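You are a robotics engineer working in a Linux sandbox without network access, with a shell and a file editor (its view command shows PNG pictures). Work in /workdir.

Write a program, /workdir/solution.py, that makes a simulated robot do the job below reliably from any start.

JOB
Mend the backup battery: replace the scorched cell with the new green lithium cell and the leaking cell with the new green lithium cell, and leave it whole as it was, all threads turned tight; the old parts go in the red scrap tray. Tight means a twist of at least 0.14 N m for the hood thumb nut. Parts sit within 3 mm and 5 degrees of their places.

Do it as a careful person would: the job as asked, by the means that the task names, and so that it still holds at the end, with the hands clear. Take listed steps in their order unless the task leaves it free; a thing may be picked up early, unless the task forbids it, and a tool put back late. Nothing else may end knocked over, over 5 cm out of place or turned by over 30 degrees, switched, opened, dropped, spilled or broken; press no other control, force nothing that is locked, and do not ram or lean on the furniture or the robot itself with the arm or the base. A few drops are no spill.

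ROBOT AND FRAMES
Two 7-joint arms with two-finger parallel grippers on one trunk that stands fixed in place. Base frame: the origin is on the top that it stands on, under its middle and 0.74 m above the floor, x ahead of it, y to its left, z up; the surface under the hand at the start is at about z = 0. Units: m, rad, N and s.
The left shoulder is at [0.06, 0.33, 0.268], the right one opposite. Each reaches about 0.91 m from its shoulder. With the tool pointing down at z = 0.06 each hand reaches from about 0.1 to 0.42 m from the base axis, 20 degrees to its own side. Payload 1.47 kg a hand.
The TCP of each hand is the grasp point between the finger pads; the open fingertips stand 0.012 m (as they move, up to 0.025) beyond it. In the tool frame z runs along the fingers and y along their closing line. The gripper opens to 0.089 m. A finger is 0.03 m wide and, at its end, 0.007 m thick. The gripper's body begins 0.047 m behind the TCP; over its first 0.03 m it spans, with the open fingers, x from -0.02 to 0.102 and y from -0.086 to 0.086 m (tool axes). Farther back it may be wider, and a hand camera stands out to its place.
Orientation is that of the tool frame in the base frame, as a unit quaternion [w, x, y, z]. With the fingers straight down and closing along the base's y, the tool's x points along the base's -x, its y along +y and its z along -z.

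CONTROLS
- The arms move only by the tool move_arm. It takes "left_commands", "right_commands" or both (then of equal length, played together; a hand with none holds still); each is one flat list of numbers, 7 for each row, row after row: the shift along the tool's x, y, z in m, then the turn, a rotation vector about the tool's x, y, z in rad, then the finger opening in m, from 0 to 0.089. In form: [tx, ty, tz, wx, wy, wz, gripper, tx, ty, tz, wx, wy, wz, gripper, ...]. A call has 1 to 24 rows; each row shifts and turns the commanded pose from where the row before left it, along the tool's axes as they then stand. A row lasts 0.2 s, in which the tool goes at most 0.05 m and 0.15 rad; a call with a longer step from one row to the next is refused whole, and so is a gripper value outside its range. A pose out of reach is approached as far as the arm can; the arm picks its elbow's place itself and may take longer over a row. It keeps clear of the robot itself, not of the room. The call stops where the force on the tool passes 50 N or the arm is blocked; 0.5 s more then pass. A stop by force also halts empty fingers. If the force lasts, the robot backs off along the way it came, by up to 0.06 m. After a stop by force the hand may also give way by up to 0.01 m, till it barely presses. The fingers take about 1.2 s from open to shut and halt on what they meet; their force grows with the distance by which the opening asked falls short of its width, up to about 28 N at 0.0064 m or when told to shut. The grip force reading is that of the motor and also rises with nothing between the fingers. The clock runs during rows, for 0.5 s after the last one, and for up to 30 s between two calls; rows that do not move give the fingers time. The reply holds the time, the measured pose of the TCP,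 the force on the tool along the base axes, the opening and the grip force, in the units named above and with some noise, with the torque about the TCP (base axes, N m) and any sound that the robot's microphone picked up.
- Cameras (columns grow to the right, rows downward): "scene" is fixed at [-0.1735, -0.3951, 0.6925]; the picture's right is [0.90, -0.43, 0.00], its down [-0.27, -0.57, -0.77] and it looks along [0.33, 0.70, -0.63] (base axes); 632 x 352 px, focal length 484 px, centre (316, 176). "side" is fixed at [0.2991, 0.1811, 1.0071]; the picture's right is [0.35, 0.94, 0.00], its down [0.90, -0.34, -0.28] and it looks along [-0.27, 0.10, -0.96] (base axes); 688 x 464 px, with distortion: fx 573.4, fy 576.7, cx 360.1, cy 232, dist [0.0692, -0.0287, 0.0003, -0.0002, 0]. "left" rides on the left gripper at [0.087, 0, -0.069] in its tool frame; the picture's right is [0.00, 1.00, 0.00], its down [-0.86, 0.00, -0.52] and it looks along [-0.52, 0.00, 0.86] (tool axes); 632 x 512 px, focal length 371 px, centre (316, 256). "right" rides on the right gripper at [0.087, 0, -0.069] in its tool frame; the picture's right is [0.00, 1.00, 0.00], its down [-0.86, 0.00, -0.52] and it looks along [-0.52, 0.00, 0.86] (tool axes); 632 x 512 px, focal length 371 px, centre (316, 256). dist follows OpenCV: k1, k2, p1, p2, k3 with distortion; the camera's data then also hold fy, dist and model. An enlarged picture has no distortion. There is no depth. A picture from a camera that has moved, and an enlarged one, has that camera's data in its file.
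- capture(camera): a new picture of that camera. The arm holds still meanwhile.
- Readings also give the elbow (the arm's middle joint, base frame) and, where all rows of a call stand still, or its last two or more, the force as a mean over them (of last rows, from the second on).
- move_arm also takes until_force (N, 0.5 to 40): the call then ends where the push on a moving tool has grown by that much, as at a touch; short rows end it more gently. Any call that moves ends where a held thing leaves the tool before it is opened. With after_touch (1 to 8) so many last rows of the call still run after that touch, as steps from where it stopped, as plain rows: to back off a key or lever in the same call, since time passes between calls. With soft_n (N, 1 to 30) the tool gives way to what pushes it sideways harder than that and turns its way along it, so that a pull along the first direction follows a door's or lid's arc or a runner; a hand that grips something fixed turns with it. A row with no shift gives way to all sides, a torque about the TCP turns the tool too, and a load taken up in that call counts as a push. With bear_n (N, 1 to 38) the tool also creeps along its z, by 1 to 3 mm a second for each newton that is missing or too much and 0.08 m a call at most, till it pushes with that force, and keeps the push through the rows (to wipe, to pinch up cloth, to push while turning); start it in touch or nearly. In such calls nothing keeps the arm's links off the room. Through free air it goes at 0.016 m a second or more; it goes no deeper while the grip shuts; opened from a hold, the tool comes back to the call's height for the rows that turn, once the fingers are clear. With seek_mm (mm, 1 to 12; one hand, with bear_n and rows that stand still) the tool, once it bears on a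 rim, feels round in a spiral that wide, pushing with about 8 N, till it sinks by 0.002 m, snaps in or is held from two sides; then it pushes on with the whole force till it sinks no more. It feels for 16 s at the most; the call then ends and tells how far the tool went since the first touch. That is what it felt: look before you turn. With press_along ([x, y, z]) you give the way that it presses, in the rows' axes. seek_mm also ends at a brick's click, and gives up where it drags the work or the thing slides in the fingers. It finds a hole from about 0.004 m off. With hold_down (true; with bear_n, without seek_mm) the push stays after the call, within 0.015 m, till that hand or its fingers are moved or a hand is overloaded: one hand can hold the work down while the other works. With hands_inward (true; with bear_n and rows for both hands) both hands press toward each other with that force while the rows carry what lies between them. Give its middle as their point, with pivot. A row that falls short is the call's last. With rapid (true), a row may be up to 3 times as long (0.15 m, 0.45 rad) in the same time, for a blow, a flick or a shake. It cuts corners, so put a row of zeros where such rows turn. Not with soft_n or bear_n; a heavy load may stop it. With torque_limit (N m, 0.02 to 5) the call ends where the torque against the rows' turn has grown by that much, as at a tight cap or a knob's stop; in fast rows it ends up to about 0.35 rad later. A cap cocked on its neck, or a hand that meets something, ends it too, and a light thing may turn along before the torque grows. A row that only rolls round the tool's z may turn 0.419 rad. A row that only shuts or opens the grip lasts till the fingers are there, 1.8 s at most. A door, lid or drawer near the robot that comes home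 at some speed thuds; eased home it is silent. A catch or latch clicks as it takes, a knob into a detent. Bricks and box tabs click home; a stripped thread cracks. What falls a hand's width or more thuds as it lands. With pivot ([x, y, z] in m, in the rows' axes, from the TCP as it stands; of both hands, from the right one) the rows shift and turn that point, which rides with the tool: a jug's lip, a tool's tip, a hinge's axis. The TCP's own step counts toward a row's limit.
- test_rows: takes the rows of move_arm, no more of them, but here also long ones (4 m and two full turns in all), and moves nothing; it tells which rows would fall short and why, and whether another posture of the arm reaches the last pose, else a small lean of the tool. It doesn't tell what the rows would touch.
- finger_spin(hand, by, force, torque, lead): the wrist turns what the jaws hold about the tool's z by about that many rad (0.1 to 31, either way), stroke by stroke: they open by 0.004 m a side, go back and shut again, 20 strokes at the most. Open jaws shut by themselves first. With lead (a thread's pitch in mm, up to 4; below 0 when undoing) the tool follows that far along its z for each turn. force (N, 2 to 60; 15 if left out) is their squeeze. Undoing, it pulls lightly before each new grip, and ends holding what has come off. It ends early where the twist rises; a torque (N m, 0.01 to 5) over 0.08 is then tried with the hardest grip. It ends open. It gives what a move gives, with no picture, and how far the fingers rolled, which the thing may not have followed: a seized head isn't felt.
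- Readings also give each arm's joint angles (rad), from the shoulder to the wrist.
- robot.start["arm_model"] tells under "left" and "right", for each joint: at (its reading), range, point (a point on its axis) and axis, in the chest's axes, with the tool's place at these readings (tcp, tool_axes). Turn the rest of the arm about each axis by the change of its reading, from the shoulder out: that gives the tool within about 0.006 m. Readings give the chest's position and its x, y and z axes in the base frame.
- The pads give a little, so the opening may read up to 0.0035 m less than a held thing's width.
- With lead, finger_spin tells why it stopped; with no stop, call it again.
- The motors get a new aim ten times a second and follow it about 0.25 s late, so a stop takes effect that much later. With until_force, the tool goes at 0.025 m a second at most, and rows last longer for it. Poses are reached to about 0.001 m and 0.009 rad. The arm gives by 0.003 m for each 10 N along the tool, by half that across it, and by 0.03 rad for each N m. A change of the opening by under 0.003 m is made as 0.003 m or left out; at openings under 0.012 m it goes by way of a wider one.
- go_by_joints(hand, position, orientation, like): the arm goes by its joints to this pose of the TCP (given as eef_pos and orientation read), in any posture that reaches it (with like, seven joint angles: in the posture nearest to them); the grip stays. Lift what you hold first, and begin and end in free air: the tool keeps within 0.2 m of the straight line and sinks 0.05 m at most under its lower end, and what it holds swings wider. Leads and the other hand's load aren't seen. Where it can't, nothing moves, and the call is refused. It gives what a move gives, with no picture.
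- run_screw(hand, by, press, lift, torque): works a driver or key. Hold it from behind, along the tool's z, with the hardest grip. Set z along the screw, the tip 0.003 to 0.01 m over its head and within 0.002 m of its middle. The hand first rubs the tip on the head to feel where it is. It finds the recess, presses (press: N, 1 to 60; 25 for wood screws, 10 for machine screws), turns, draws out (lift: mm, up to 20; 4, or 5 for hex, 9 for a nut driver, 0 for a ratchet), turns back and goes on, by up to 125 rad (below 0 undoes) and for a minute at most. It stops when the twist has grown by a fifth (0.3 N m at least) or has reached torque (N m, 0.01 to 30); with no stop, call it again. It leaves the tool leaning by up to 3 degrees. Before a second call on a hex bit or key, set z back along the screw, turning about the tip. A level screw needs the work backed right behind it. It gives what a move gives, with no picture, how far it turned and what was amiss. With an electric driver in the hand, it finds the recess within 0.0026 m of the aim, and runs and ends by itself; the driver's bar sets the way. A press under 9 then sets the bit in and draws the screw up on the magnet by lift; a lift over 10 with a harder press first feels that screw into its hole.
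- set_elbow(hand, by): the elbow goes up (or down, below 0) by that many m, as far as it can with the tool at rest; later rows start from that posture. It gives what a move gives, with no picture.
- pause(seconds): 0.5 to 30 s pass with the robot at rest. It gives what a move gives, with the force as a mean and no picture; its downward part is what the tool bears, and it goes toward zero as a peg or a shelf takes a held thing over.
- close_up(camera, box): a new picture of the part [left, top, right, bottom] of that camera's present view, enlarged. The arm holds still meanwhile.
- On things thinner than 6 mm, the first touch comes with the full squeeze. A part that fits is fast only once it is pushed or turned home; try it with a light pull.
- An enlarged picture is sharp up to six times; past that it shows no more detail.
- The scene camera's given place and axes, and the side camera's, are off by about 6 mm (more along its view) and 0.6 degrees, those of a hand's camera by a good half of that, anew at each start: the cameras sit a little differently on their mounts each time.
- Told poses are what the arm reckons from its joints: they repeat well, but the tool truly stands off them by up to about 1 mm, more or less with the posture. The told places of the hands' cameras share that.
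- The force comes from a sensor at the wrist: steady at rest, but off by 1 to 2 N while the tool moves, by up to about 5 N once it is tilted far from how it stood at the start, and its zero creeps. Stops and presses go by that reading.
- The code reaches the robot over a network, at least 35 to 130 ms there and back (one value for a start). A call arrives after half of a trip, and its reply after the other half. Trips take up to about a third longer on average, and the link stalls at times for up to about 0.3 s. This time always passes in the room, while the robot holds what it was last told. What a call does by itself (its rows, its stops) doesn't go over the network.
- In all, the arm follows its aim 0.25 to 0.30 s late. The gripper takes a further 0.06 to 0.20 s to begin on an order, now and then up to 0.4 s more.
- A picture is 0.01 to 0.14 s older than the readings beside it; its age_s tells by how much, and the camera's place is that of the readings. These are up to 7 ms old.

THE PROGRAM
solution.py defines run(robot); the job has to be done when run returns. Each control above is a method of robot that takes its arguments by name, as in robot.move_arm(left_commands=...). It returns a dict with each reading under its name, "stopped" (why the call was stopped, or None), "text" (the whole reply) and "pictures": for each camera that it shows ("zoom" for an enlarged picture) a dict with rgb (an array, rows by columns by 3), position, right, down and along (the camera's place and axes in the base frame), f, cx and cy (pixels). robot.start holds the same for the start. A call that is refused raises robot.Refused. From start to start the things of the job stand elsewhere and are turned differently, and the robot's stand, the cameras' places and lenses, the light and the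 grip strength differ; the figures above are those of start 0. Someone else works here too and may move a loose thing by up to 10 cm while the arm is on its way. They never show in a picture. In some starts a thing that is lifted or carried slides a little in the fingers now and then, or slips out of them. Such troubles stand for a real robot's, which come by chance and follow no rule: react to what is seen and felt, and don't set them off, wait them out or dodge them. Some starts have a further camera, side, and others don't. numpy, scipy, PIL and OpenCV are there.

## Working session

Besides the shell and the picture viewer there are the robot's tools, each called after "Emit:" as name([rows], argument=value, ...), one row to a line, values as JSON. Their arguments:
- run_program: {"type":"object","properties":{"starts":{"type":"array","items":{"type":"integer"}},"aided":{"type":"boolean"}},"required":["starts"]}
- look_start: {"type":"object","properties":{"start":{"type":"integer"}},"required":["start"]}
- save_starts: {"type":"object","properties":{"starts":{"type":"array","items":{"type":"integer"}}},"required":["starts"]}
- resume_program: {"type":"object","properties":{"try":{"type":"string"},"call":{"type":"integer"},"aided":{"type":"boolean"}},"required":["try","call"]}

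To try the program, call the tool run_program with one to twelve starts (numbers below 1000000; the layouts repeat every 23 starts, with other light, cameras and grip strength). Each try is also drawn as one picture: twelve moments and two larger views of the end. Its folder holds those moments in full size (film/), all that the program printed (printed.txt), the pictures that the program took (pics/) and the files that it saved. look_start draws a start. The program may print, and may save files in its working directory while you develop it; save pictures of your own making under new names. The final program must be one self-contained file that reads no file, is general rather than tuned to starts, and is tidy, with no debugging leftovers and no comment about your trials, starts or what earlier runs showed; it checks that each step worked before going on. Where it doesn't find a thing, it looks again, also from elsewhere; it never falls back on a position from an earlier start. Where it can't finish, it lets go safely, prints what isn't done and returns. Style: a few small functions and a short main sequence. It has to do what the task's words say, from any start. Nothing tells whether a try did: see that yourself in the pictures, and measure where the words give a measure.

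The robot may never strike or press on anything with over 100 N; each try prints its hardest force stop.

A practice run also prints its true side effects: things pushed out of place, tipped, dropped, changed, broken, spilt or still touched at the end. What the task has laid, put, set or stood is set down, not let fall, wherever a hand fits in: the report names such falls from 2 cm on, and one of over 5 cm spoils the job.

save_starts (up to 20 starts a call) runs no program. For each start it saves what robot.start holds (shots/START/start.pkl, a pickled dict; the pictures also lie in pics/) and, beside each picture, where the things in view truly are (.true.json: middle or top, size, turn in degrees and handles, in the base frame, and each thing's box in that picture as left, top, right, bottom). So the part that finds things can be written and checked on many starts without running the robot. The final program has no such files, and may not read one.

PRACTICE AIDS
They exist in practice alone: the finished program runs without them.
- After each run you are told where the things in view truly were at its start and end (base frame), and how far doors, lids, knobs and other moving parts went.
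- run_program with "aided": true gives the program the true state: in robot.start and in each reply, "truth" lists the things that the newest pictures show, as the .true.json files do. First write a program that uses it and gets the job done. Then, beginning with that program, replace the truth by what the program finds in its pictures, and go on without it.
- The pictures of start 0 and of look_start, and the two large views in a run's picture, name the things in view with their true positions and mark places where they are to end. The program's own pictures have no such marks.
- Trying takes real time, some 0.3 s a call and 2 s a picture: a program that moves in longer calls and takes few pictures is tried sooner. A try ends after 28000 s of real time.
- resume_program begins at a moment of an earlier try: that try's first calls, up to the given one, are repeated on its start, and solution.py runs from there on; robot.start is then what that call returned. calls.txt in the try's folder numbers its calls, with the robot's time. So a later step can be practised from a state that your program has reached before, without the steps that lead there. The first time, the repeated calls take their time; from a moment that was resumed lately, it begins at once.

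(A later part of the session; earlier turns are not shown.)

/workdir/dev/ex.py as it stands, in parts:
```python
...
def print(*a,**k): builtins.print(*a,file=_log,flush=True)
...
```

```bash
cd /workdir; cat dev/mont.py; python dev/mont.py /tmp/m.png 2 1.0 start0/pics/000_scene.png start0/pics/000_side.png start0/pics/000_right.png start0/pics/000_left.png; ls runs/017_start9 runs/017_start9/pics; cat shots/0/pics/000_left.json; python -c "
import pickle
d=pickle.load(open('shots/0/start.pkl','rb'))
for k,v in d.items():
    if k=='pictures':
        for c,p in v.items(): print(c,{a:(b if a!='rgb' else b.shape) for a,b in p.items()})
    else: print(k,v)
"
```

```text
import sys,cv2,numpy as np
out=sys.argv[1]; cols=int(sys.argv[2]); sc=float(sys.argv[3]); fs=sys.argv[4:]
ims=[]
for f in fs:
    im=cv2.imread(f); 
    im=cv2.resize(im,None,fx=sc,fy=sc,interpolation=cv2.INTER_AREA if sc<1 else cv2.INTER_CUBIC)
    cv2.putText(im,f.split('/')[-1][:-4],(4,16),0,0.55,(0,255,255),2); ims.append(im)
H=max(i.shape[0] for i in ims);W=max(i.shape[1] for i in ims)
ims=[cv2.copyMakeBorder(i,0,H-i.shape[0],0,W-i.shape[1],0) for i in ims]
while len(ims)%cols: ims.append(ims[0]*0)
cv2.imwrite(out,np.vstack([np.hstack(ims[i:i+cols]) for i in range(0,len(ims),cols)]))
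runs/017_start9:
calls.txt
film
film.png
log.txt
pics
printed.txt
solution.py

runs/017_start9/pics:
000_left.json
000_left.png
000_right.json
000_right.png
000_scene.json
000_scene.png
000_side.json
000_side.png
006_side.json
006_side.png
007_scene.json
007_scene.png
037_side.json
037_side.png
038_scene.json
038_scene.png
068_right.json
068_right.png
071_right.json
071_right.png
073_right.json
073_right.png
074_zoom.json
074_zoom.png
{"position": [0.2297, 0.4461, 0.3344], "right": [-0.004, 1.0, -0.0007], "down": [0.8557, 0.0038, 0.5175], "along": [0.5175, 0.0015, -0.8557], "f": 371.3, "cx": 316.0, "cy": 256.0, "age_s": 0.054}stopped None
text time_s: 0.0
left_eef_pos: [0.3168, 0.4458, 0.2639]
left_orientation: [0.0, -0.002, 1.0, -0.001]
left_contact_force: [0.0, 0.0, 0.0]
left_ft_torque: [0.0, 0.0, 0.0]
left_gripper_width: 0.0889
left_finger_force: 0.1
left_joint angles: [-0.876, -0.737, 0.347, 2.52, 0.239, 1.333, 2.473]
left_elbow: [-0.029, 0.195, 0.5181]
right_eef_pos: [0.3156, 0.0538, 0.3711]
right_orientation: [0.001, -0.002, 1.0, -0.002]
right_contact_force: [0.0, 0.0, 0.0]
right_ft_torque: [0.0, 0.0, 0.0]
right_gripper_width: 0.0889
right_finger_force: 0.0
right_joint angles: [0.901, -0.047, 0.082, 1.684, 0.002, 1.506, -2.164]
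right_elbow: [0.081, -0.2969, 0.5628]
chest position: [0.0001, 0.0001, 0.2682]
chest axes: [[1.0, 0.0004, 0.0], [-0.0004, 1.0, 0.0], [0.0, 0.0, 1.0]]
time_s 0.0
left_eef_pos [0.3168, 0.4458, 0.2639]
left_orientation [0.0, -0.002, 1.0, -0.001]
left_contact_force [0.0, 0.0, 0.0]
left_ft_torque [0.0, 0.0, 0.0]
left_gripper_width 0.0889
left_finger_force 0.1
left_joint angles [-0.876, -0.737, 0.347, 2.52, 0.239, 1.333, 2.473]
left_elbow [-0.029, 0.195, 0.5181]
right_eef_pos [0.3156, 0.0538, 0.3711]
right_orientation [0.001, -0.002, 1.0, -0.002]
right_contact_force [0.0, 0.0, 0.0]
right_ft_torque [0.0, 0.0, 0.0]
right_gripper_width 0.0889
right_finger_force 0.0
right_joint angles [0.901, -0.047, 0.082, 1.684, 0.002, 1.506, -2.164]
right_elbow [0.081, -0.2969, 0.5628]
chest position [0.0001, 0.0001, 0.2682]
chest axes [[1.0, 0.0004, 0.0], [-0.0004, 1.0, 0.0], [0.0, 0.0, 1.0]]
scene {'position': array([-0.1735, -0.3951,  0.6925]), 'right': array([ 0.9032, -0.4293,  0.    ]), 'down': array([-0.2722, -0.5727, -0.7732]), 'along': array([ 0.332 ,  0.6984, -0.6341]), 'f': 483.6, 'cx': 316.0, 'cy': 176.0, 'age_s': 0.05, 'rgb': (352, 632, 3)}
right {'position': array([0.2289, 0.0536, 0.4396]), 'right': array([-0.0047,  1.    , -0.0021]), 'down': array([0.8555, 0.0051, 0.5177]), 'along': array([ 5.177e-01,  6.000e-04, -8.555e-01]), 'f': 371.3, 'cx': 316.0, 'cy': 256.0, 'age_s': 0.045, 'rgb': (512, 632, 3)}
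left {'position': array([0.2297, 0.4461, 0.3344]), 'right': array([-4.e-03,  1.e+00, -7.e-04]), 'down': array([0.8557, 0.0038, 0.5175]), 'along': array([ 0.5175,  0.0015, -0.8557]), 'f': 371.3, 'cx': 316.0, 'cy': 256.0, 'age_s': 0.054, 'rgb': (512, 632, 3)}
side {'position': array([0.2991, 0.1811, 1.0071]), 'right': array([0.3543, 0.9351, 0.    ]), 'down': array([ 0.8964, -0.3396, -0.2848]), 'along': array([-0.2663,  0.1009, -0.9586]), 'f': 573.4, 'cx': 360.1, 'cy': 232.0, 'fy': 576.7, 'dist': array([ 0.0692, -0.0287,  0.0003, -0.0002,  0.    ]), 'model': 'radial', 'age_s': 0.055, 'rgb': (464, 688, 3)}
arm_model {'left': {'at': [-0.87598, -0.73688, 0.34767, 2.52078, 0.23963, 1.3343, 2.47383], 'range': [[-3.05433, 3.05433], [-2.02458, 2.05949], [-3.05433, 3.05433], [-0.05236, 3.15905], [-3.05433, 3.05433], [-1.65806, 3.10669], [-3.05433, 3.05433]], 'point': [[0.06, 0.33, 0.0], [0.06, 0.33, 0.0], [-0.0661, 0.1787, 0.217], [-0.0289, 0.1954, 0.2502], [0.2571, 0.399, 0.2429], [0.2571, 0.399, 0.2429], [0.3167, 0.4461, 0.1459]], 'axis': [[0.0, 0.0, -1.0], [-0.7682, 0.6402, 0.0], [0.4302, 0.5162, -0.7405], [-0.5606, 0.7958, 0.229], [-0.7615, -0.6041, 0.2349], [-0.6218, 0.7832, -0.0017], [-0.0005, 0.0017, 1.0]], 'slides': [False, False, False, False, False, False, False], 'tcp': [0.3168, 0.4458, -0.0039], 'tool_axes': [[-1.0, -0.0034, -0.0005], [-0.0034, 1.0, -0.0017], [0.0005, -0.0017, -1.0]]}, 'right': {'at': [0.90007, -0.04782, 0.08203, 1.68477, 0.00105, 1.50604, -2.16351], 'range': [[-3.05433, 3.05433], [-2.02458, 2.05949], [-3.05433, 3.05433], [-0.05236, 3.15905], [-3.05433, 3.05433], [-1.65806, 3.10669], [-3.05433, 3.05433]], 'point': [[0.06, -0.33, 0.0], [0.06, -0.33, 0.0], [0.0513, -0.341, 0.2927], [0.0804, -0.2974, 0.2952], [0.2729, -0.0088, 0.3498], [0.2729, -0.0088, 0.3498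], [0.3153, 0.0541, 0.2527]], 'axis': [[0.0, 0.0, 1.0], [-0.7833, 0.6216, 0.0], [-0.0297, -0.0374, 0.9989], [-0.8316, 0.5554, -0.0039], [0.5544, 0.8296, -0.0663], [-0.8315, 0.5555, -0.0028], [0.0015, -0.0028, -1.0]], 'slides': [False, False, False, False, False, False, False], 'tcp': [0.3155, 0.0537, 0.1029], 'tool_axes': [[-1.0, -0.0038, -0.0015], [-0.0038, 1.0, -0.0028], [0.0015, -0.0028, -1.0]]}}
```

View /tmp/m.png

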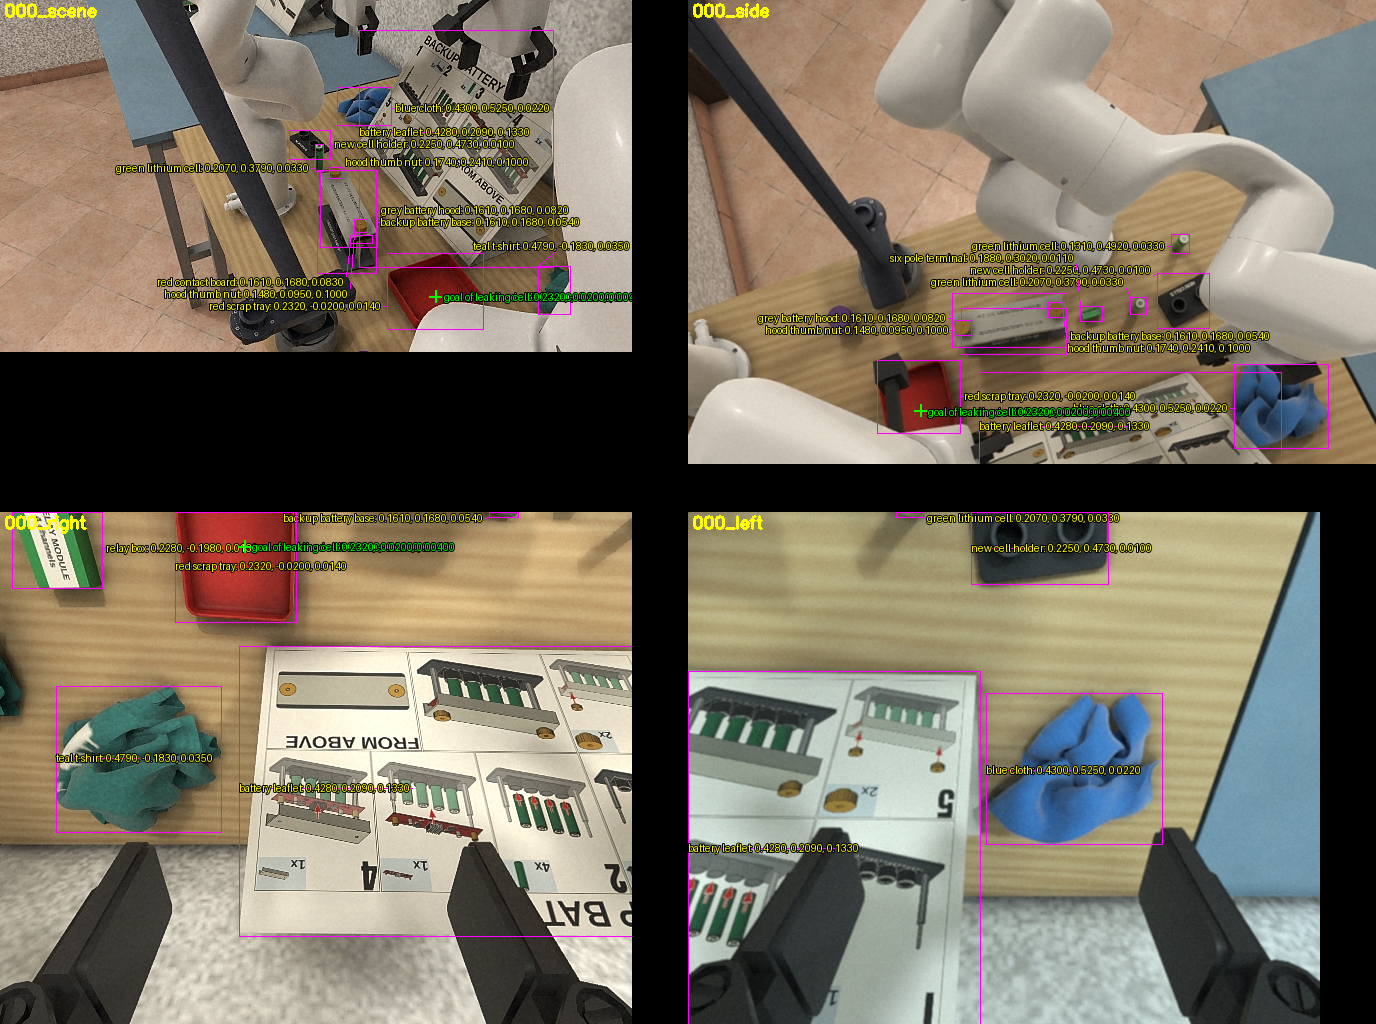

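```bash
mkdir -p /workdir/src && cd /workdir && cat > src/a_motion.py <<'EOF'
import itertools

import cv2
import numpy as np
from scipy.optimize import least_squares
from scipy.spatial.transform import Rotation

SHOULDER = np.array([0.06, 0.33])
ROOMY = 0.20
WIDE = 0.089
DOWN = np.diag([-1.0, 1.0, -1.0, 1.0])
inv, norm = np.linalg.inv, np.linalg.norm


class Trouble(Exception):
    """A step did not work."""


def shift(x=0.0, y=0.0, z=0.0):
    pose = np.eye(4)
    pose[:3, 3] = x, y, z
    return pose


def turn(x=0.0, y=0.0, z=0.0):
    pose = np.eye(4)
    pose[:3, :3] = Rotation.from_rotvec([x, y, z]).as_matrix()
    return pose


def from_step(step):
    return shift(*step[:3]) @ turn(*step[3:6])


def to_step(pose):
    return np.r_[pose[:3, 3], Rotation.from_matrix(pose[:3, :3]).as_rotvec()]


def apply(pose, points):
    return points @ pose[:3, :3].T + pose[:3, 3]


def yaw_of(pose):
    return np.arctan2(-pose[0, 1], pose[1, 1])


def tool_pose(position, yaw, tilt=0.0):
    """Fingers down, camera looking along yaw; a positive tilt lowers the camera's side."""
    return shift(*position) @ turn(z=yaw) @ turn(y=-tilt) @ DOWN


def bearing(point):
    return np.arctan2(point[1] - SHOULDER[1], point[0] - SHOULDER[0])


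def radius(point):
    return norm(point[:2] - SHOULDER)


def wrist_roll(pose):
    """The hand's yaw against the arm's bearing; the wrist cannot pass through zero."""
    return (bearing(pose[:3, 3]) - yaw_of(pose)) % (2 * np.pi)


def route(start, goal, height):
    """Poses up to that height, round the arm's column and down to the goal."""
    ends = [pose[:3, 3] for pose in (start, goal)]
    leans = [turn(z=-yaw_of(pose)) @ shift(*-pose[:3, 3]) @ pose for pose in (start, goal)]
    lean = to_step(inv(leans[0]) @ leans[1])
    length = norm(ends[1][:2] - ends[0][:2])
    count = int(max(length / 0.05, abs(wrist_roll(goal) - wrist_roll(start)) / 0.5, norm(lean) / 0.3)) + 1
    poses = []
    for t in np.linspace(0, 1, count + 1):
        point = (1 - t) * ends[0][:2] + t * ends[1][:2]
        least = min(ROOMY, radius(ends[0]) + 3 * t * length, radius(ends[1]) + 3 * (1 - t) * length)
        point = SHOULDER + (point - SHOULDER) * max(1, least / radius(point))
        yaw = bearing(point) - (1 - t) * wrist_roll(start) - t * wrist_roll(goal)
        poses.append(shift(*point, height) @ turn(z=yaw) @ leans[0] @ from_step(t * lean))
    return poses + [goal]


class Arm:
    """Moves one arm to absolute poses and keeps track of its commanded pose."""

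    def __init__(self, robot, side):
        self.robot, self.side, self.reply = robot, side, robot.start
        self.aim, self.opening = self.pose(), WIDE

    def read(self, name):
        return np.array(self.reply[f"{self.side}_{name}"])

    def pose(self):
        w, x, y, z = self.read("orientation")
        return from_step(np.r_[self.read("eef_pos"), Rotation.from_quat([x, y, z, w]).as_rotvec()])

    def commands(self, steps):
        return {f"{self.side}_commands": [float(v) for step in steps for v in (*step, self.opening)]}

    def send(self, steps, trust=0.0, **limits):
        """Plays rows; returns why they stopped, or None."""
        for first in range(0, len(steps), 24):
            self.reply = self.robot.move_arm(**self.commands(steps[first:first + 24]), **limits)
            for step in steps[first:first + 24]:
                self.aim = self.aim @ from_step(step)
            miss = to_step(inv(self.aim) @ self.pose())
            if self.reply["stopped"] or norm(miss[:3]) > 0.006:
                self.aim = self.pose()
                return self.reply["stopped"] or "out of reach"
            self.aim = self.aim @ from_step(trust * miss)
        return None

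    def move(self, poses, pace=0.045, trust=0.4, **limits):
        steps, here = [], self.aim
        for pose in poses:
            whole = to_step(inv(here) @ pose)
            count = int(max(norm(whole[:3]) / pace, norm(whole[3:]) / 0.14)) + 1
            back = turn(*-whole[3:] / count)[:3, :3]
            steps += [np.r_[np.linalg.matrix_power(back, k) @ whole[:3], whole[3:]] / count for k in range(count)]
            here = pose
        return self.send(steps, trust, **limits)

    def reaches(self, poses):
        steps = [to_step(inv(a) @ b) for a, b in zip([self.aim] + poses, poses)]
        return "every row is in reach" in self.robot.test_rows(**self.commands(steps))["text"]

    def fingers(self, opening):
        self.opening = opening
        self.send([np.zeros(6)])
        return float(self.read("gripper_width"))
EOF
cat > dev/proxy.py <<'EOF'
import time, pickle, numpy as np, builtins, os
_log=open('log.txt','w')
def log(*a): builtins.print(*a,file=_log,flush=True)
class Proxy:
    "logs calls and keeps pictures with truth"
    def __init__(s,robot,quiet=False):
        s.r=robot; s.start=robot.start; s.Refused=robot.Refused; s.n=0; s.t0=time.time(); s.truth=robot.start.get('truth',[]); s.quiet=quiet; s.tag=''
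        os.makedirs('data',exist_ok=True)
    def __getattr__(s,name):
        f=getattr(s.r,name)
        def g(**k):
            s.n+=1
            try: r=f(**k)
            except s.Refused as e:
                log('#%d'%s.n,name,'REFUSED',e); raise
            if 'truth' in r: s.truth=r['truth']
            if name in('capture','close_up'):
                pickle.dump(dict(pic=list(r['pictures'].values())[0],truth=r.get('truth'),tag=s.tag,reply={a:b for a,b in r.items() if a not in('pictures','truth','text')}),open('data/%04d.pkl'%s.n,'wb'))
                log('#%d'%s.n,name,s.tag)
            elif name=='test_rows':
                if not s.quiet and 'every row' not in r['text']: log('#%d'%s.n,'test',r['text'][:200].replace('\n',' '))
            else:
                h='right' if ('right_commands' in k or k.get('hand')=='right') else 'left'
                known=('time_s','left_','right_','chest','stopped')
                extra=[l[:150] for l in r['text'].split('\n') if l and not l.startswith(known) and 'joints allow' not in l]
                kk={a:b for a,b in k.items() if 'commands' not in a and a not in('like','orientation')}
                n=len(k.get(h+'_commands',[]))//7
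                log('#%d'%s.n,'%.0f/%.0f'%(r['time_s'],time.time()-s.t0),name[:4],h[0],n,kk or '','p',r[h+'_eef_pos'],'F',r[h+'_contact_force'],'Tz',r[h+'_ft_torque'][2],'w',r[h+'_gripper_width'],'J',[round(j,1) for j in r[h+'_joint angles']],('STOP '+r['stopped'][:70]) if r['stopped'] else '',*extra)
            return r
        return g
EOF
cat > solution.py <<'EOF'
import sys
sys.path.insert(0,'/workdir/dev')
from proxy import *
exec(open('/workdir/src/a_motion.py').read())
def run(robot):
    robot=Proxy(robot)
    R=Arm(robot,'right'); L=Arm(robot,'left')
    p=R.pose(); R.move([shift(z=0.36-p[2,3])@p, tool_pose([0.36,-0.2,0.36],-0.6), tool_pose([0.32,-0.42,0.36],-1.57)])
    rad=np.radians
    robot.tag='survey'
    for x,y,z,yaw in [(0.25,0.52,0.34,-70),(0.30,0.28,0.34,-90),(0.28,0.05,0.34,-110),(0.30,-0.15,0.34,-180),(0.40,0.02,0.34,-180),(0.43,0.26,0.34,-180),(0.36,0.50,0.34,-180),(0.29,0.36,0.34,-260),(0.28,0.12,0.34,-270),(0.26,-0.12,0.34,-270)]:
        g=tool_pose([x,y,z],rad(yaw))
        why=L.move(route(L.aim,g,0.34))
        robot.capture(camera='left')
    b=[t for t in robot.truth if 'base' in t['name']]
    for t in robot.start['truth']+robot.truth:
        if 'base' in t['name']: b=t
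    B=shift(*b['centre'][:2])@turn(z=rad(b['yaw']))
    far=apply(B,np.array([0.074,0,0]))
    robot.tag='calib'
    for z,rolls in ((0.22,(270,180,90)),(0.14,(90,180,270))):
        for th in rolls:
            g=tool_pose([far[0],far[1],z],bearing(far)-rad(th))
            r=route(L.aim,g,max(z,min(0.22,L.aim[2,3])))
            if L.reaches(r):
                L.move(r); robot.capture(camera='left')
    robot.tag='cells'
    L.move([shift(z=0.2-L.aim[2,3])@L.aim])
    seen={}
    import glob
    for f in sorted(glob.glob('data/*.pkl')):
        for t in pickle.load(open(f,'rb'))['truth']:
            if 'green' in t['name'] and abs(t['centre'][2]-0.043)>0.002: seen[tuple(t['centre'])]=t
    for c in seen:
        c=np.array(c); q=SHOULDER+(c[:2]-SHOULDER)*max(1,0.21/radius(c))
        for th in (140,220):
            g=tool_pose([*q,0.17],bearing(q)-rad(th)); r=route(L.aim,g,0.19)
            if L.reaches(r):
                L.move(r); robot.capture(camera='left')
EOF
```

```text
(no output)
```

Emit:
run_program(starts=[23,32], aided=true)

```text
start 23: the program ran to its end; ended at 76 s after 53 calls; force stops 0; side effects: none; picture: runs/018_start23/film.png
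truly, at the start (base frame, m): backup battery base middle [0.161, 0.168, 0.054], turned -100.0 degrees; green lithium cell middle [0.207, 0.379, 0.033], turned 14.0 degrees; green lithium cell middle [0.131, 0.492, 0.033], turned -34.0 degrees; grey battery hood middle [0.161, 0.168, 0.082], turned -100.0 degrees; hood thumb nut middle [0.174, 0.241, 0.1], turned -100.0 degrees; hood thumb nut middle [0.148, 0.095, 0.1], turned -100.0 degrees; red scrap tray top [0.232, -0.02, 0.004], turned 86.0 degrees; battery leaflet middle [0.428, 0.209, 0.133], turned -91.0 degrees; red scrap tray middle [0.232, -0.02, 0.014], turned -94.0 degrees; blue cloth middle [0.43, 0.525, 0.022], its own corners [[0.35, 0.565, 0.009], [0.375, 0.535, 0.001], [0.477, 0.426, 0.001], [0.423, 0.607, 0.006]], 21% lying open; teal t-shirt middle [0.479, -0.183, 0.035], its own corners (two of the hem, then the upper outer ends) [[0.56, -0.187, 0.002], [0.484, -0.206, 0.001], [0.463, -0.084, 0.001], [0.54, -0.256, 0.003]], the middle of its top edge [0.387, -0.13, 0.002], 17% lying open; new cell holder middle [0.225, 0.473, 0.01], turned -83.0 degrees; relay box middle [0.228, -0.198, 0.013], turned -90.0 degrees; six pole terminal middle [0.188, 0.302, 0.011], turned -92.0 degrees
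truly, at the end (base frame, m): backup battery base middle [0.161, 0.168, 0.054], turned -100.0 degrees; green lithium cell middle [0.207, 0.379, 0.033], turned 14.0 degrees; green lithium cell middle [0.131, 0.492, 0.033], turned -34.0 degrees; grey battery hood middle [0.161, 0.168, 0.082], turned -100.0 degrees; hood thumb nut middle [0.174, 0.241, 0.1], turned -100.0 degrees; hood thumb nut middle [0.148, 0.095, 0.1], turned -100.0 degrees; red scrap tray top [0.232, -0.02, 0.004], turned 86.0 degrees; new cell holder middle [0.225, 0.473, 0.01], turned -83.0 degrees; six pole terminal middle [0.188, 0.302, 0.011], turned -92.0 degrees; blue cloth middle [0.43, 0.525, 0.022], its own corners [[0.35, 0.565, 0.009], [0.375, 0.535, 0.001], [0.477, 0.426, 0.001], [0.423, 0.607, 0.006]], 21% lying open; folded teal t-shirt middle [0.293, -0.411, 0.031], turned -89.0 degrees; folded teal t-shirt middle [0.301, -0.406, 0.01], turned -91.0 degrees; relay box middle [0.228, -0.198, 0.013], turned -90.0 degrees; battery leaflet middle [0.428, 0.209, 0.133], turned -91.0 degrees; teal t-shirt middle [0.479, -0.183, 0.035], its own corners (two of the hem, then the upper outer ends) [[0.56, -0.187, 0.002], [0.484, -0.206, 0.001], [0.463, -0.084, 0.001], [0.54, -0.256, 0.003]], the middle of its top edge [0.387, -0.13, 0.002], 17% lying open

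start 32: the program ran to its end; ended at 73 s after 50 calls; force stops 0; side effects: none; picture: runs/018_start32/film.png
truly, at the start (base frame, m): backup battery base middle [0.083, 0.149, 0.054], turned -106.0 degrees; green lithium cell middle [0.235, 0.35, 0.033], turned 143.0 degrees; green lithium cell middle [0.189, 0.41, 0.039], turned -130.0 degrees; grey battery hood middle [0.083, 0.149, 0.082], turned -106.0 degrees; hood thumb nut middle [0.103, 0.221, 0.1], turned -106.0 degrees; hood thumb nut middle [0.063, 0.078, 0.1], turned -106.0 degrees; red scrap tray top [0.268, -0.038, 0.004], turned 68.0 degrees; blue cloth middle [0.43, 0.475, 0.022], its own corners [[0.35, 0.515, 0.009], [0.375, 0.485, 0.001], [0.477, 0.376, 0.001], [0.423, 0.557, 0.006]], 21% lying open; battery leaflet middle [0.5, 0.107, 0.133], turned -94.0 degrees; red scrap tray middle [0.268, -0.038, 0.014], turned -112.0 degrees; new cell holder middle [0.167, 0.4, 0.01], turned -81.0 degrees; six pole terminal middle [0.188, 0.252, 0.011], turned -92.0 degrees; teal t-shirt middle [0.479, -0.233, 0.035], its own corners (two of the hem, then the upper outer ends) [[0.56, -0.237, 0.002], [0.484, -0.256, 0.001], [0.463, -0.134, 0.001], [0.54, -0.306, 0.003]], the middle of its top edge [0.387, -0.18, 0.002], 17% lying open
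truly, at the end (base frame, m): backup battery base middle [0.083, 0.149, 0.054], turned -106.0 degrees; green lithium cell middle [0.235, 0.35, 0.033], turned 143.0 degrees; green lithium cell middle [0.189, 0.41, 0.039], turned -130.0 degrees; grey battery hood middle [0.083, 0.149, 0.082], turned -106.0 degrees; hood thumb nut middle [0.103, 0.221, 0.1], turned -106.0 degrees; hood thumb nut middle [0.063, 0.078, 0.1], turned -106.0 degrees; red scrap tray top [0.268, -0.038, 0.004], turned 68.0 degrees; new cell holder middle [0.167, 0.4, 0.01], turned -81.0 degrees; blue cloth middle [0.43, 0.475, 0.022], its own corners [[0.35, 0.515, 0.009], [0.375, 0.485, 0.001], [0.477, 0.376, 0.001], [0.423, 0.557, 0.006]], 21% lying open; six pole terminal middle [0.188, 0.252, 0.011], turned -92.0 degrees; folded teal t-shirt middle [0.293, -0.461, 0.031], turned -89.0 degrees; folded teal t-shirt middle [0.301, -0.456, 0.01], turned -91.0 degrees; relay box middle [0.228, -0.248, 0.013], turned -90.0 degrees; teal t-shirt middle [0.479, -0.233, 0.035], its own corners (two of the hem, then the upper outer ends) [[0.56, -0.237, 0.002], [0.484, -0.256, 0.001], [0.463, -0.134, 0.001], [0.54, -0.306, 0.003]], the middle of its top edge [0.387, -0.18, 0.002], 17% lying open; battery leaflet middle [0.5, 0.107, 0.133], turned -94.0 degrees
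```

```bash
cd /workdir; cut -c1-230 runs/018_start32/log.txt | grep -v capture; python dev/mont.py /tmp/m.png 4 0.62 $(ls runs/018_start32/pics/*_left.png | tail -n +2 | head -20)
```

```text
#1 3/1 move r 14  p [0.3196, -0.4208, 0.3607] F [0.1, -0.5, -0.3] Tz 0.0 w 0.0888 J [0.2, -0.7, -0.3, 2.2, -0.2, 1.6, -1.7]  head pan, tilt: [0.45, 1.185]
#2 7/2 move l 15  p [0.25, 0.5199, 0.3403] F [0.2, 0.1, 0.0] Tz 0.01 w 0.0888 J [-0.5, -0.7, -0.2, 2.3, -0.1, 1.5, 1.3]  head pan, tilt: [0.45, 1.185]
#4 10/3 move l 12  p [0.2999, 0.2794, 0.3397] F [0.2, -0.2, 0.0] Tz 0.0 w 0.0888 J [-0.2, -0.8, 0.3, 2.4, 0.2, 1.6, 1.5]  head pan, tilt: [0.45, 1.185]
#6 14/4 move l 12  p [0.2801, 0.0494, 0.3397] F [0.1, 0.3, -0.1] Tz -0.01 w 0.0888 J [-0.1, -0.6, 0.7, 2.1, 0.4, 1.5, 1.7]  head pan, tilt: [0.45, 1.185]
#8 17/5 move l 12  p [0.3002, -0.1503, 0.3401] F [0.2, -0.1, 0.1] Tz 0.0 w 0.0888 J [0.2, 0.4, 1.1, 1.4, -0.3, 1.5, 1.3]  head pan, tilt: [0.45, 1.185]
#10 20/6 move l 10  p [0.4005, 0.0208, 0.3398] F [0.2, 0.6, 0.0] Tz 0.01 w 0.0888 J [-0.3, -0.1, 1.0, 1.8, 0.1, 1.4, 0.7]  head pan, tilt: [0.45, 1.185]
#12 23/7 move l 12  p [0.4298, 0.2597, 0.3398] F [0.0, 0.1, -0.1] Tz 0.0 w 0.0888 J [-0.4, -0.4, 0.5, 2.1, 0.2, 1.4, 0.0]  head pan, tilt: [0.45, 1.185]
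#14 26/8 move l 8  p [0.3593, 0.4999, 0.3396] F [0.3, 0.0, 0.0] Tz 0.0 w 0.0888 J [-0.6, -0.5, 0.0, 2.2, 0.0, 1.4, -0.5]  head pan, tilt: [0.45, 1.185]
#16 29/9 move l 14  p [0.2899, 0.3599, 0.3395] F [0.0, 0.3, 0.1] Tz 0.0 w 0.0888 J [-0.1, -0.8, 0.0, 2.4, 0.0, 1.6, -1.5]  head pan, tilt: [0.45, 1.185]
#18 33/11 move l 12  p [0.28, 0.1193, 0.3402] F [-0.2, 0.1, 0.2] Tz 0.0 w 0.0888 J [0.0, -0.7, 0.5, 2.2, 0.3, 1.6, -1.2]  head pan, tilt: [0.45, 1.185]
#20 36/12 move l 12  p [0.2607, -0.1196, 0.3397] F [-0.1, 0.1, 0.0] Tz 0.0 w 0.0888 J [-0.1, 0.2, 1.3, 1.7, -0.2, 1.4, -0.3]  head pan, tilt: [0.45, 1.185]
#23 41/13 move l 18  p [0.0631, 0.078, 0.2192] F [0.1, 0.4, -0.5] Tz 0.0 w 0.0888 J [0.8, -1.0, 0.6, 2.7, 0.5, 1.4, -2.0]  head pan, tilt: [0.45, 1.185]
#26 45/15 move l 14  p [0.0627, 0.0778, 0.2187] F [0.0, 0.0, -0.3] Tz 0.0 w 0.0888 J [0.5, -1.2, 0.8, 2.6, 0.7, 1.6, -0.8]  head pan, tilt: [0.45, 1.185]
#29 48/16 move l 14  p [0.063, 0.0782, 0.2193] F [0.0, 0.0, -0.3] Tz 0.0 w 0.0888 J [0.2, -1.5, 0.8, 2.6, 0.9, 1.9, 0.6]  head pan, tilt: [0.45, 1.185]
#32 50/17 move l 4  p [0.0631, 0.078, 0.1396] F [0.3, 0.3, -0.1] Tz -0.01 w 0.0888 J [0.2, -1.6, 1.1, 2.8, 1.1, 1.8, 0.6]  head pan, tilt: [0.45, 1.185]
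#35 54/18 move l 14  p [0.0627, 0.0779, 0.1398] F [0.0, -0.1, -0.1] Tz 0.0 w 0.0888 J [0.4, -1.3, 1.0, 2.8, 1.0, 1.5, -0.9]  head pan, tilt: [0.45, 1.185]
#37 test left hand would fall short: row 3, 4, 5, 6 (row 3: the arm would meet the robot's body; short by 0.0 m and 0.122 rad; another posture of the arm reaches the last pose)
#38 55/19 move l 2  p [0.0626, 0.0783, 0.2002] F [0.2, 0.3, -0.4] Tz -0.01 w 0.0888 J [0.4, -1.3, 0.9, 2.7, 0.8, 1.7, -0.9]  head pan, tilt: [0.45, 1.185]
#40 61/20 move l 22  p [0.2689, 0.3537, 0.1695] F [-0.2, 0.0, 0.0] Tz 0.0 w 0.0888 J [-0.9, -1.2, 0.7, 2.9, 0.6, 1.4, 0.1]  head pan, tilt: [0.45, 1.185]
#43 64/21 move l 14  p [0.2685, 0.3536, 0.1699] F [0.1, 0.0, -0.2] Tz -0.01 w 0.0888 J [-0.5, -1.0, 0.4, 2.9, 0.3, 1.2, -1.0]  head pan, tilt: [0.45, 1.185]
#46 69/23 move l 17  p [0.2384, 0.4405, 0.1694] F [0.0, 0.2, -0.3] Tz -0.01 w 0.0888 J [-1.2, -1.1, 0.6, 2.9, 0.5, 1.3, 0.2]  head pan, tilt: [0.45, 1.185]
#49 73/24 move l 14  p [0.2384, 0.4404, 0.1702] F [-0.1, 0.1, 0.1] Tz 0.0 w 0.0888 J [-0.8, -1.0, 0.3, 2.9, 0.2, 1.2, -0.9]  head pan, tilt: [0.45, 1.185]
```

View /tmp/m.png

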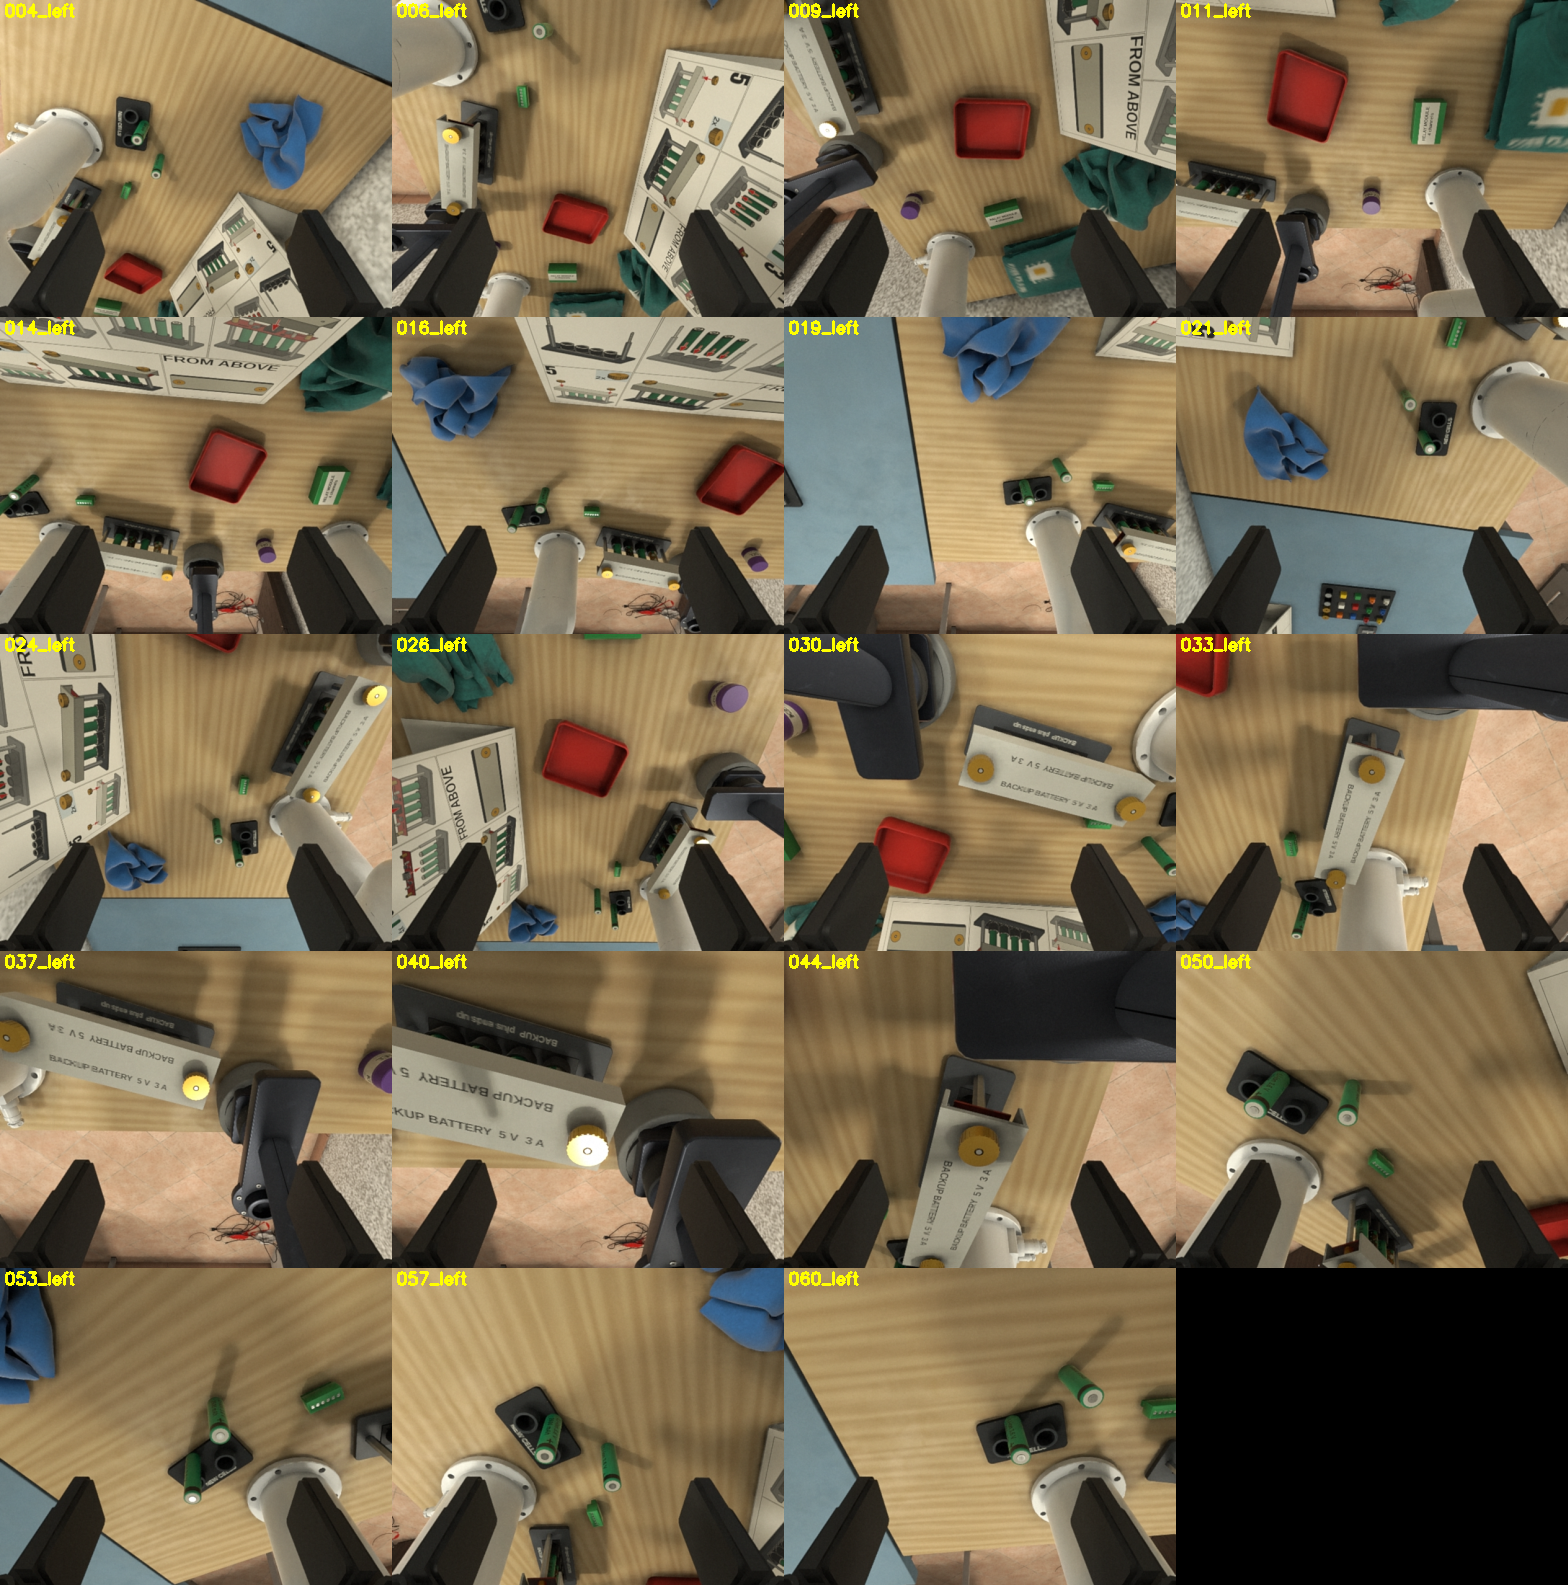

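```bash
cd /workdir; cat > dev/load.py <<'EOF'
import pickle,glob,sys,numpy as np,cv2
def shots(run,tag=None):
    out=[]
    for f in sorted(glob.glob(f'/workdir/runs/{run}/data/*.pkl')):
        d=pickle.load(open(f,'rb')); d['file']=f
        if tag is None or d['tag']==tag: out.append(d)
    return out
def source(*names):
    return '\n'.join(open(f).read() for f in sorted(glob.glob('/workdir/src/*.py')) if not names or f.split('/')[-1][0] in names)
EOF
cat > /tmp/t1.py <<'EOF'
import sys; sys.path.insert(0,'/workdir/dev')
from load import *
import json
# chromaticity statistics of wood and other things in many starts
for s in range(0,23,2):
    d=pickle.load(open(f'/workdir/shots/{s}/start.pkl','rb'))
    im=cv2.GaussianBlur(d['pictures']['left']['rgb'].astype(np.float32),(0,0),1.5)+4
    a=np.log(im[...,0]/im[...,1]); b=np.log(im[...,1]/im[...,2])
    m=(b>0.25)&(a>0.0)&(a<0.4)&(im[...,1]>50)
    m[300:]=0
    print(s,m.mean().round(2),'r/g',np.percentile(a[m],[2,50,98]).round(3),'g/b',np.percentile(b[m],[2,50,98]).round(3),'g',np.percentile(im[...,1][m],[2,50,98]).round(0))
for run in ('018_start23','018_start32'):
  for d in shots(run,'survey'):
    im=cv2.GaussianBlur(d['pic']['rgb'].astype(np.float32),(0,0),1.5)+4
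    a=np.log(im[...,0]/im[...,1]); b=np.log(im[...,1]/im[...,2])
    m=(b>0.25)&(a>0.0)&(a<0.4)&(im[...,1]>50)
    m[300:]=0
    print(run,m.mean().round(2),'r/g',np.percentile(a[m],[2,50,98]).round(3),'g/b',np.percentile(b[m],[2,50,98]).round(3),'g',np.percentile(im[...,1][m],[2,50,98]).round(0))
EOF
python /tmp/t1.py; python dev/mont.py /tmp/m.png 6 0.4 shots/{0,1,2,3,4,5,6,7,8,9,10,11,12,14,15,16,17,18,19,20,21,22,13}/pics/000_left.png
```

```text
0 0.32 r/g [0.037 0.057 0.088] g/b [0.257 0.291 0.329] g [113. 168. 193.]
2 0.28 r/g [0.151 0.184 0.209] g/b [0.292 0.326 0.359] g [ 77. 113. 136.]
4 0.26 r/g [0.195 0.224 0.252] g/b [0.292 0.339 0.38 ] g [ 79. 120. 151.]
6 0.29 r/g [0.145 0.181 0.218] g/b [0.307 0.372 0.437] g [ 66. 105. 132.]
8 0.26 r/g [0.131 0.158 0.191] g/b [0.273 0.312 0.415] g [ 66. 117. 156.]
10 0.29 r/g [0.128 0.154 0.188] g/b [0.281 0.326 0.369] g [ 80. 116. 151.]
12 0.28 r/g [0.156 0.184 0.214] g/b [0.298 0.356 0.401] g [ 78. 118. 158.]
14 0.3 r/g [0.176 0.21  0.237] g/b [0.317 0.363 0.399] g [ 71. 115. 146.]
16 0.29 r/g [0.181 0.212 0.238] g/b [0.308 0.355 0.405] g [ 60.  93. 124.]
18 0.32 r/g [0.142 0.165 0.194] g/b [0.303 0.341 0.375] g [ 85. 121. 140.]
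20 0.24 r/g [0.146 0.176 0.201] g/b [0.325 0.375 0.41 ] g [ 74. 109. 141.]
22 0.22 r/g [0.142 0.174 0.196] g/b [0.279 0.326 0.358] g [ 66. 116. 151.]
018_start23 0.36 r/g [0.148 0.172 0.204] g/b [0.254 0.314 0.355] g [106. 161. 195.]
018_start23 0.19 r/g [0.144 0.173 0.217] g/b [0.253 0.318 0.415] g [ 80. 136. 190.]
018_start23 0.21 r/g [0.146 0.177 0.243] g/b [0.253 0.317 0.363] g [ 64. 135. 180.]
018_start23 0.3 r/g [0.144 0.174 0.229] g/b [0.254 0.311 0.356] g [ 70. 134. 175.]
018_start23 0.2 r/g [0.139 0.169 0.21 ] g/b [0.254 0.306 0.351] g [ 64. 140. 170.]
018_start23 0.21 r/g [0.148 0.172 0.216] g/b [0.253 0.301 0.352] g [ 63. 127. 169.]
018_start23 0.23 r/g [0.146 0.172 0.206] g/b [0.254 0.305 0.354] g [ 79. 138. 178.]
018_start23 0.21 r/g [0.137 0.173 0.208] g/b [0.253 0.311 0.535] g [ 82. 142. 199.]
018_start23 0.19 r/g [0.149 0.171 0.24 ] g/b [0.252 0.305 0.548] g [ 76. 137. 187.]
018_start23 0.29 r/g [0.145 0.173 0.215] g/b [0.253 0.31  0.349] g [ 80. 144. 185.]
018_start32 0.4 r/g [0.137 0.17  0.2  ] g/b [0.299 0.381 0.417] g [ 92. 151. 199.]
018_start32 0.34 r/g [0.131 0.176 0.206] g/b [0.291 0.386 0.429] g [ 76. 132. 183.]
018_start32 0.26 r/g [0.141 0.187 0.239] g/b [0.294 0.393 0.44 ] g [ 62. 119. 159.]
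018_start32 0.4 r/g [0.143 0.182 0.221] g/b [0.326 0.389 0.429] g [ 64. 122. 161.]
018_start32 0.29 r/g [0.125 0.173 0.224] g/b [0.291 0.372 0.424] g [ 69. 132. 165.]
018_start32 0.31 r/g [0.135 0.166 0.218] g/b [0.294 0.362 0.416] g [ 64. 128. 160.]
018_start32 0.3 r/g [0.139 0.17  0.199] g/b [0.324 0.376 0.416] g [ 90. 146. 181.]
018_start32 0.4 r/g [0.134 0.173 0.203] g/b [0.294 0.376 0.422] g [ 74. 123. 175.]
018_start32 0.3 r/g [0.125 0.18  0.233] g/b [0.295 0.388 0.555] g [ 71. 130. 176.]
018_start32 0.34 r/g [0.135 0.178 0.223] g/b [0.293 0.382 0.429] g [ 68. 132. 172.]
```

View /tmp/m.png

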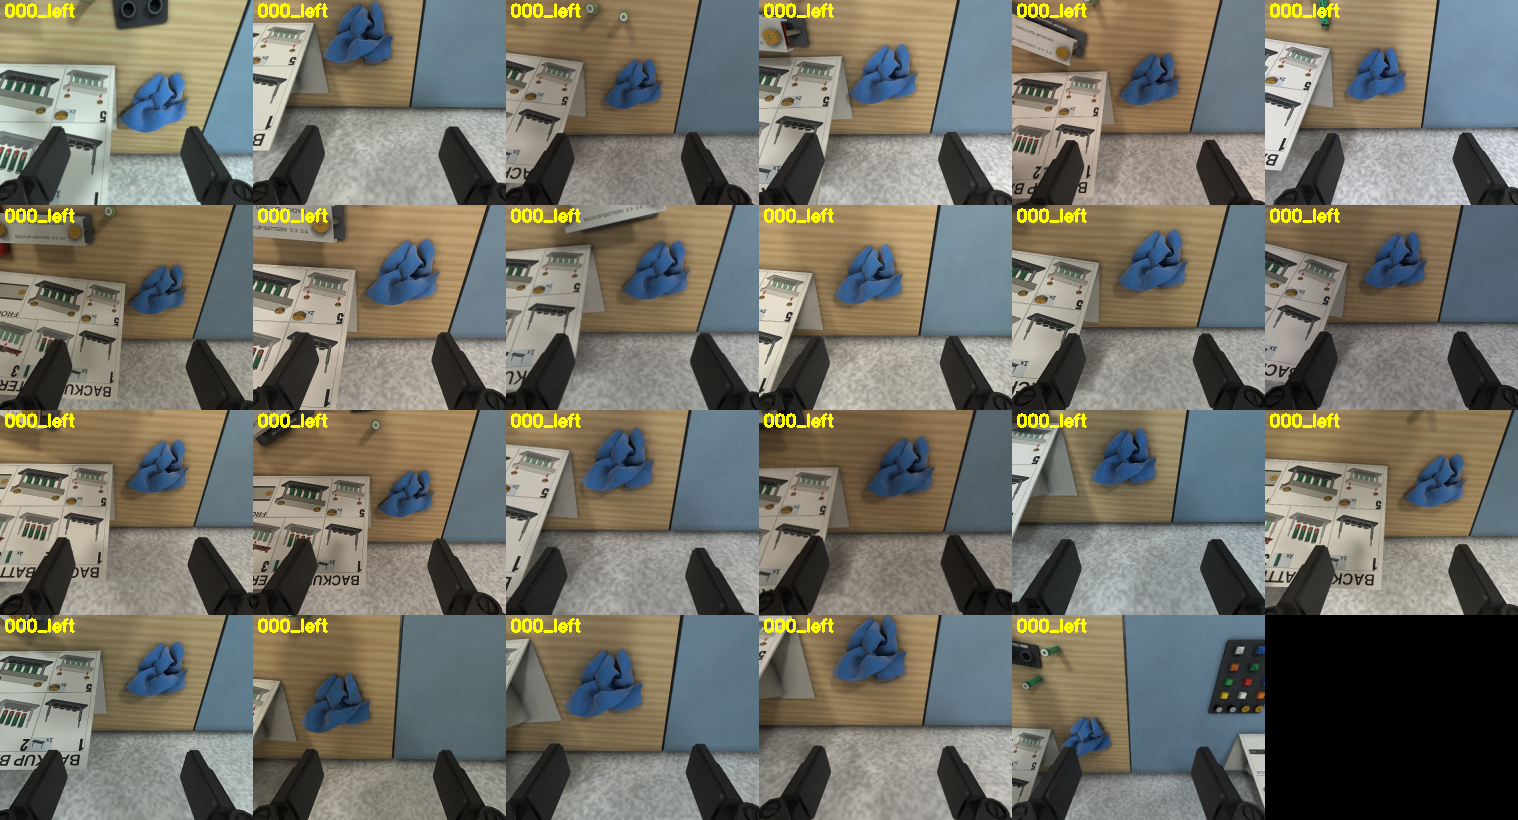

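```bash
cd /workdir; cat > /tmp/t2.py <<'EOF'
import sys; sys.path.insert(0,'/workdir/dev')
from load import *
exec(source('a'))
def chroma(rgb):
    l=np.log(cv2.GaussianBlur(rgb.astype(np.float32),(0,0),1.0)+6)
    return np.dstack([l[...,0]-l[...,1],l[...,1]-l[...,2],l[...,1]])
def cam(p):
    T=np.eye(4); T[:3,:3]=np.array([p['right'],p['down'],p['along']]).T; T[:3,3]=p['position']; return T
def proj(p,X):
    q=apply(inv(cam(p)),X); return q[...,:2]/q[...,2:]*p['f']+[p['cx'],p['cy']],q[...,2]
out=[]
for run in sys.argv[1:]:
    S=shots(run,'survey')
    C=[chroma(d['pic']['rgb']) for d in S]
    allc=np.concatenate([c[::4,::4].reshape(-1,3) for c in C])
    m=allc[(allc[:,0]>-0.05)&(allc[:,0]<0.4)&(allc[:,1]>0.2)&(allc[:,1]<0.6)]
    wood=np.median(m,0); print(wood)
    xs=np.arange(-0.05,0.65,0.005); ys=np.arange(-0.45,0.75,0.005); zs=np.arange(0,0.30,0.01)
    G=np.stack(np.meshgrid(xs,ys,zs,indexing='ij'),-1).astype(np.float32)
    free=np.zeros(G.shape[:3],int); seen=free.copy()
    ms=[]
    for d,c in zip(S,C):
        c=c-wood
        w=((np.abs(c[...,0])<0.06)&(np.abs(c[...,1])<0.085)).astype(np.uint8)
        w=cv2.morphologyEx(w,cv2.MORPH_OPEN,np.ones((5,5),np.uint8))
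        low=((c[...,0]>0.5)|((c[...,2]<-0.75)&(np.abs(c[...,0]+0.17)<0.2))).astype(np.uint8)
        low[320:]=0
        low=cv2.morphologyEx(low,cv2.MORPH_OPEN,np.ones((9,9),np.uint8))
        ms.append(cv2.resize((d['pic']['rgb']*np.where(w[...,None],[0.3,1,0.3],np.where(low[...,None],[1,1,3],1))).clip(0,255).astype(np.uint8),None,fx=0.5,fy=0.5))
        uv,dep=proj(d['pic'],G.reshape(len(xs),-1,3))
        uv[dep<0.02]=-10
        v=cv2.remap(1+w+2*low,uv[...,0].astype(np.float32),uv[...,1].astype(np.float32),cv2.INTER_NEAREST).reshape(free.shape)
        seen+=v>0; free+=(v==2)|((v==3)&(zs>0.025))
    occ=(free==0)
    H=np.where(occ.all(2),0.3,np.argmin(occ,2)*0.01)
    occ2=occ&(seen>=3)
    H2=(occ2*(zs+0.01)).max(2)
    for h in (H,H2):
        im=cv2.applyColorMap((np.sqrt(h/0.3)*255).clip(0,255).astype(np.uint8),cv2.COLORMAP_TURBO)[::-1,::-1]
        out.append(cv2.resize(im,None,fx=3,fy=3,interpolation=cv2.INTER_NEAREST))
m=np.vstack([np.hstack(ms[:5]),np.hstack(ms[5:10])])[...,::-1]
o=np.vstack([np.hstack(out[i:i+2]) for i in range(0,len(out),2)])
o=cv2.copyMakeBorder(o,0,0,0,m.shape[1]-o.shape[1],0)
cv2.imwrite('/tmp/m.png',np.vstack([m,o]))
EOF
time python /tmp/t2.py 018_start32 018_start23
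```

```text
[0.17342353 0.3687768  4.8910007 ]
[0.16597605 0.29702425 4.990692  ]
real	0m2.608s
user	0m2.300s
sys	0m0.437s
```

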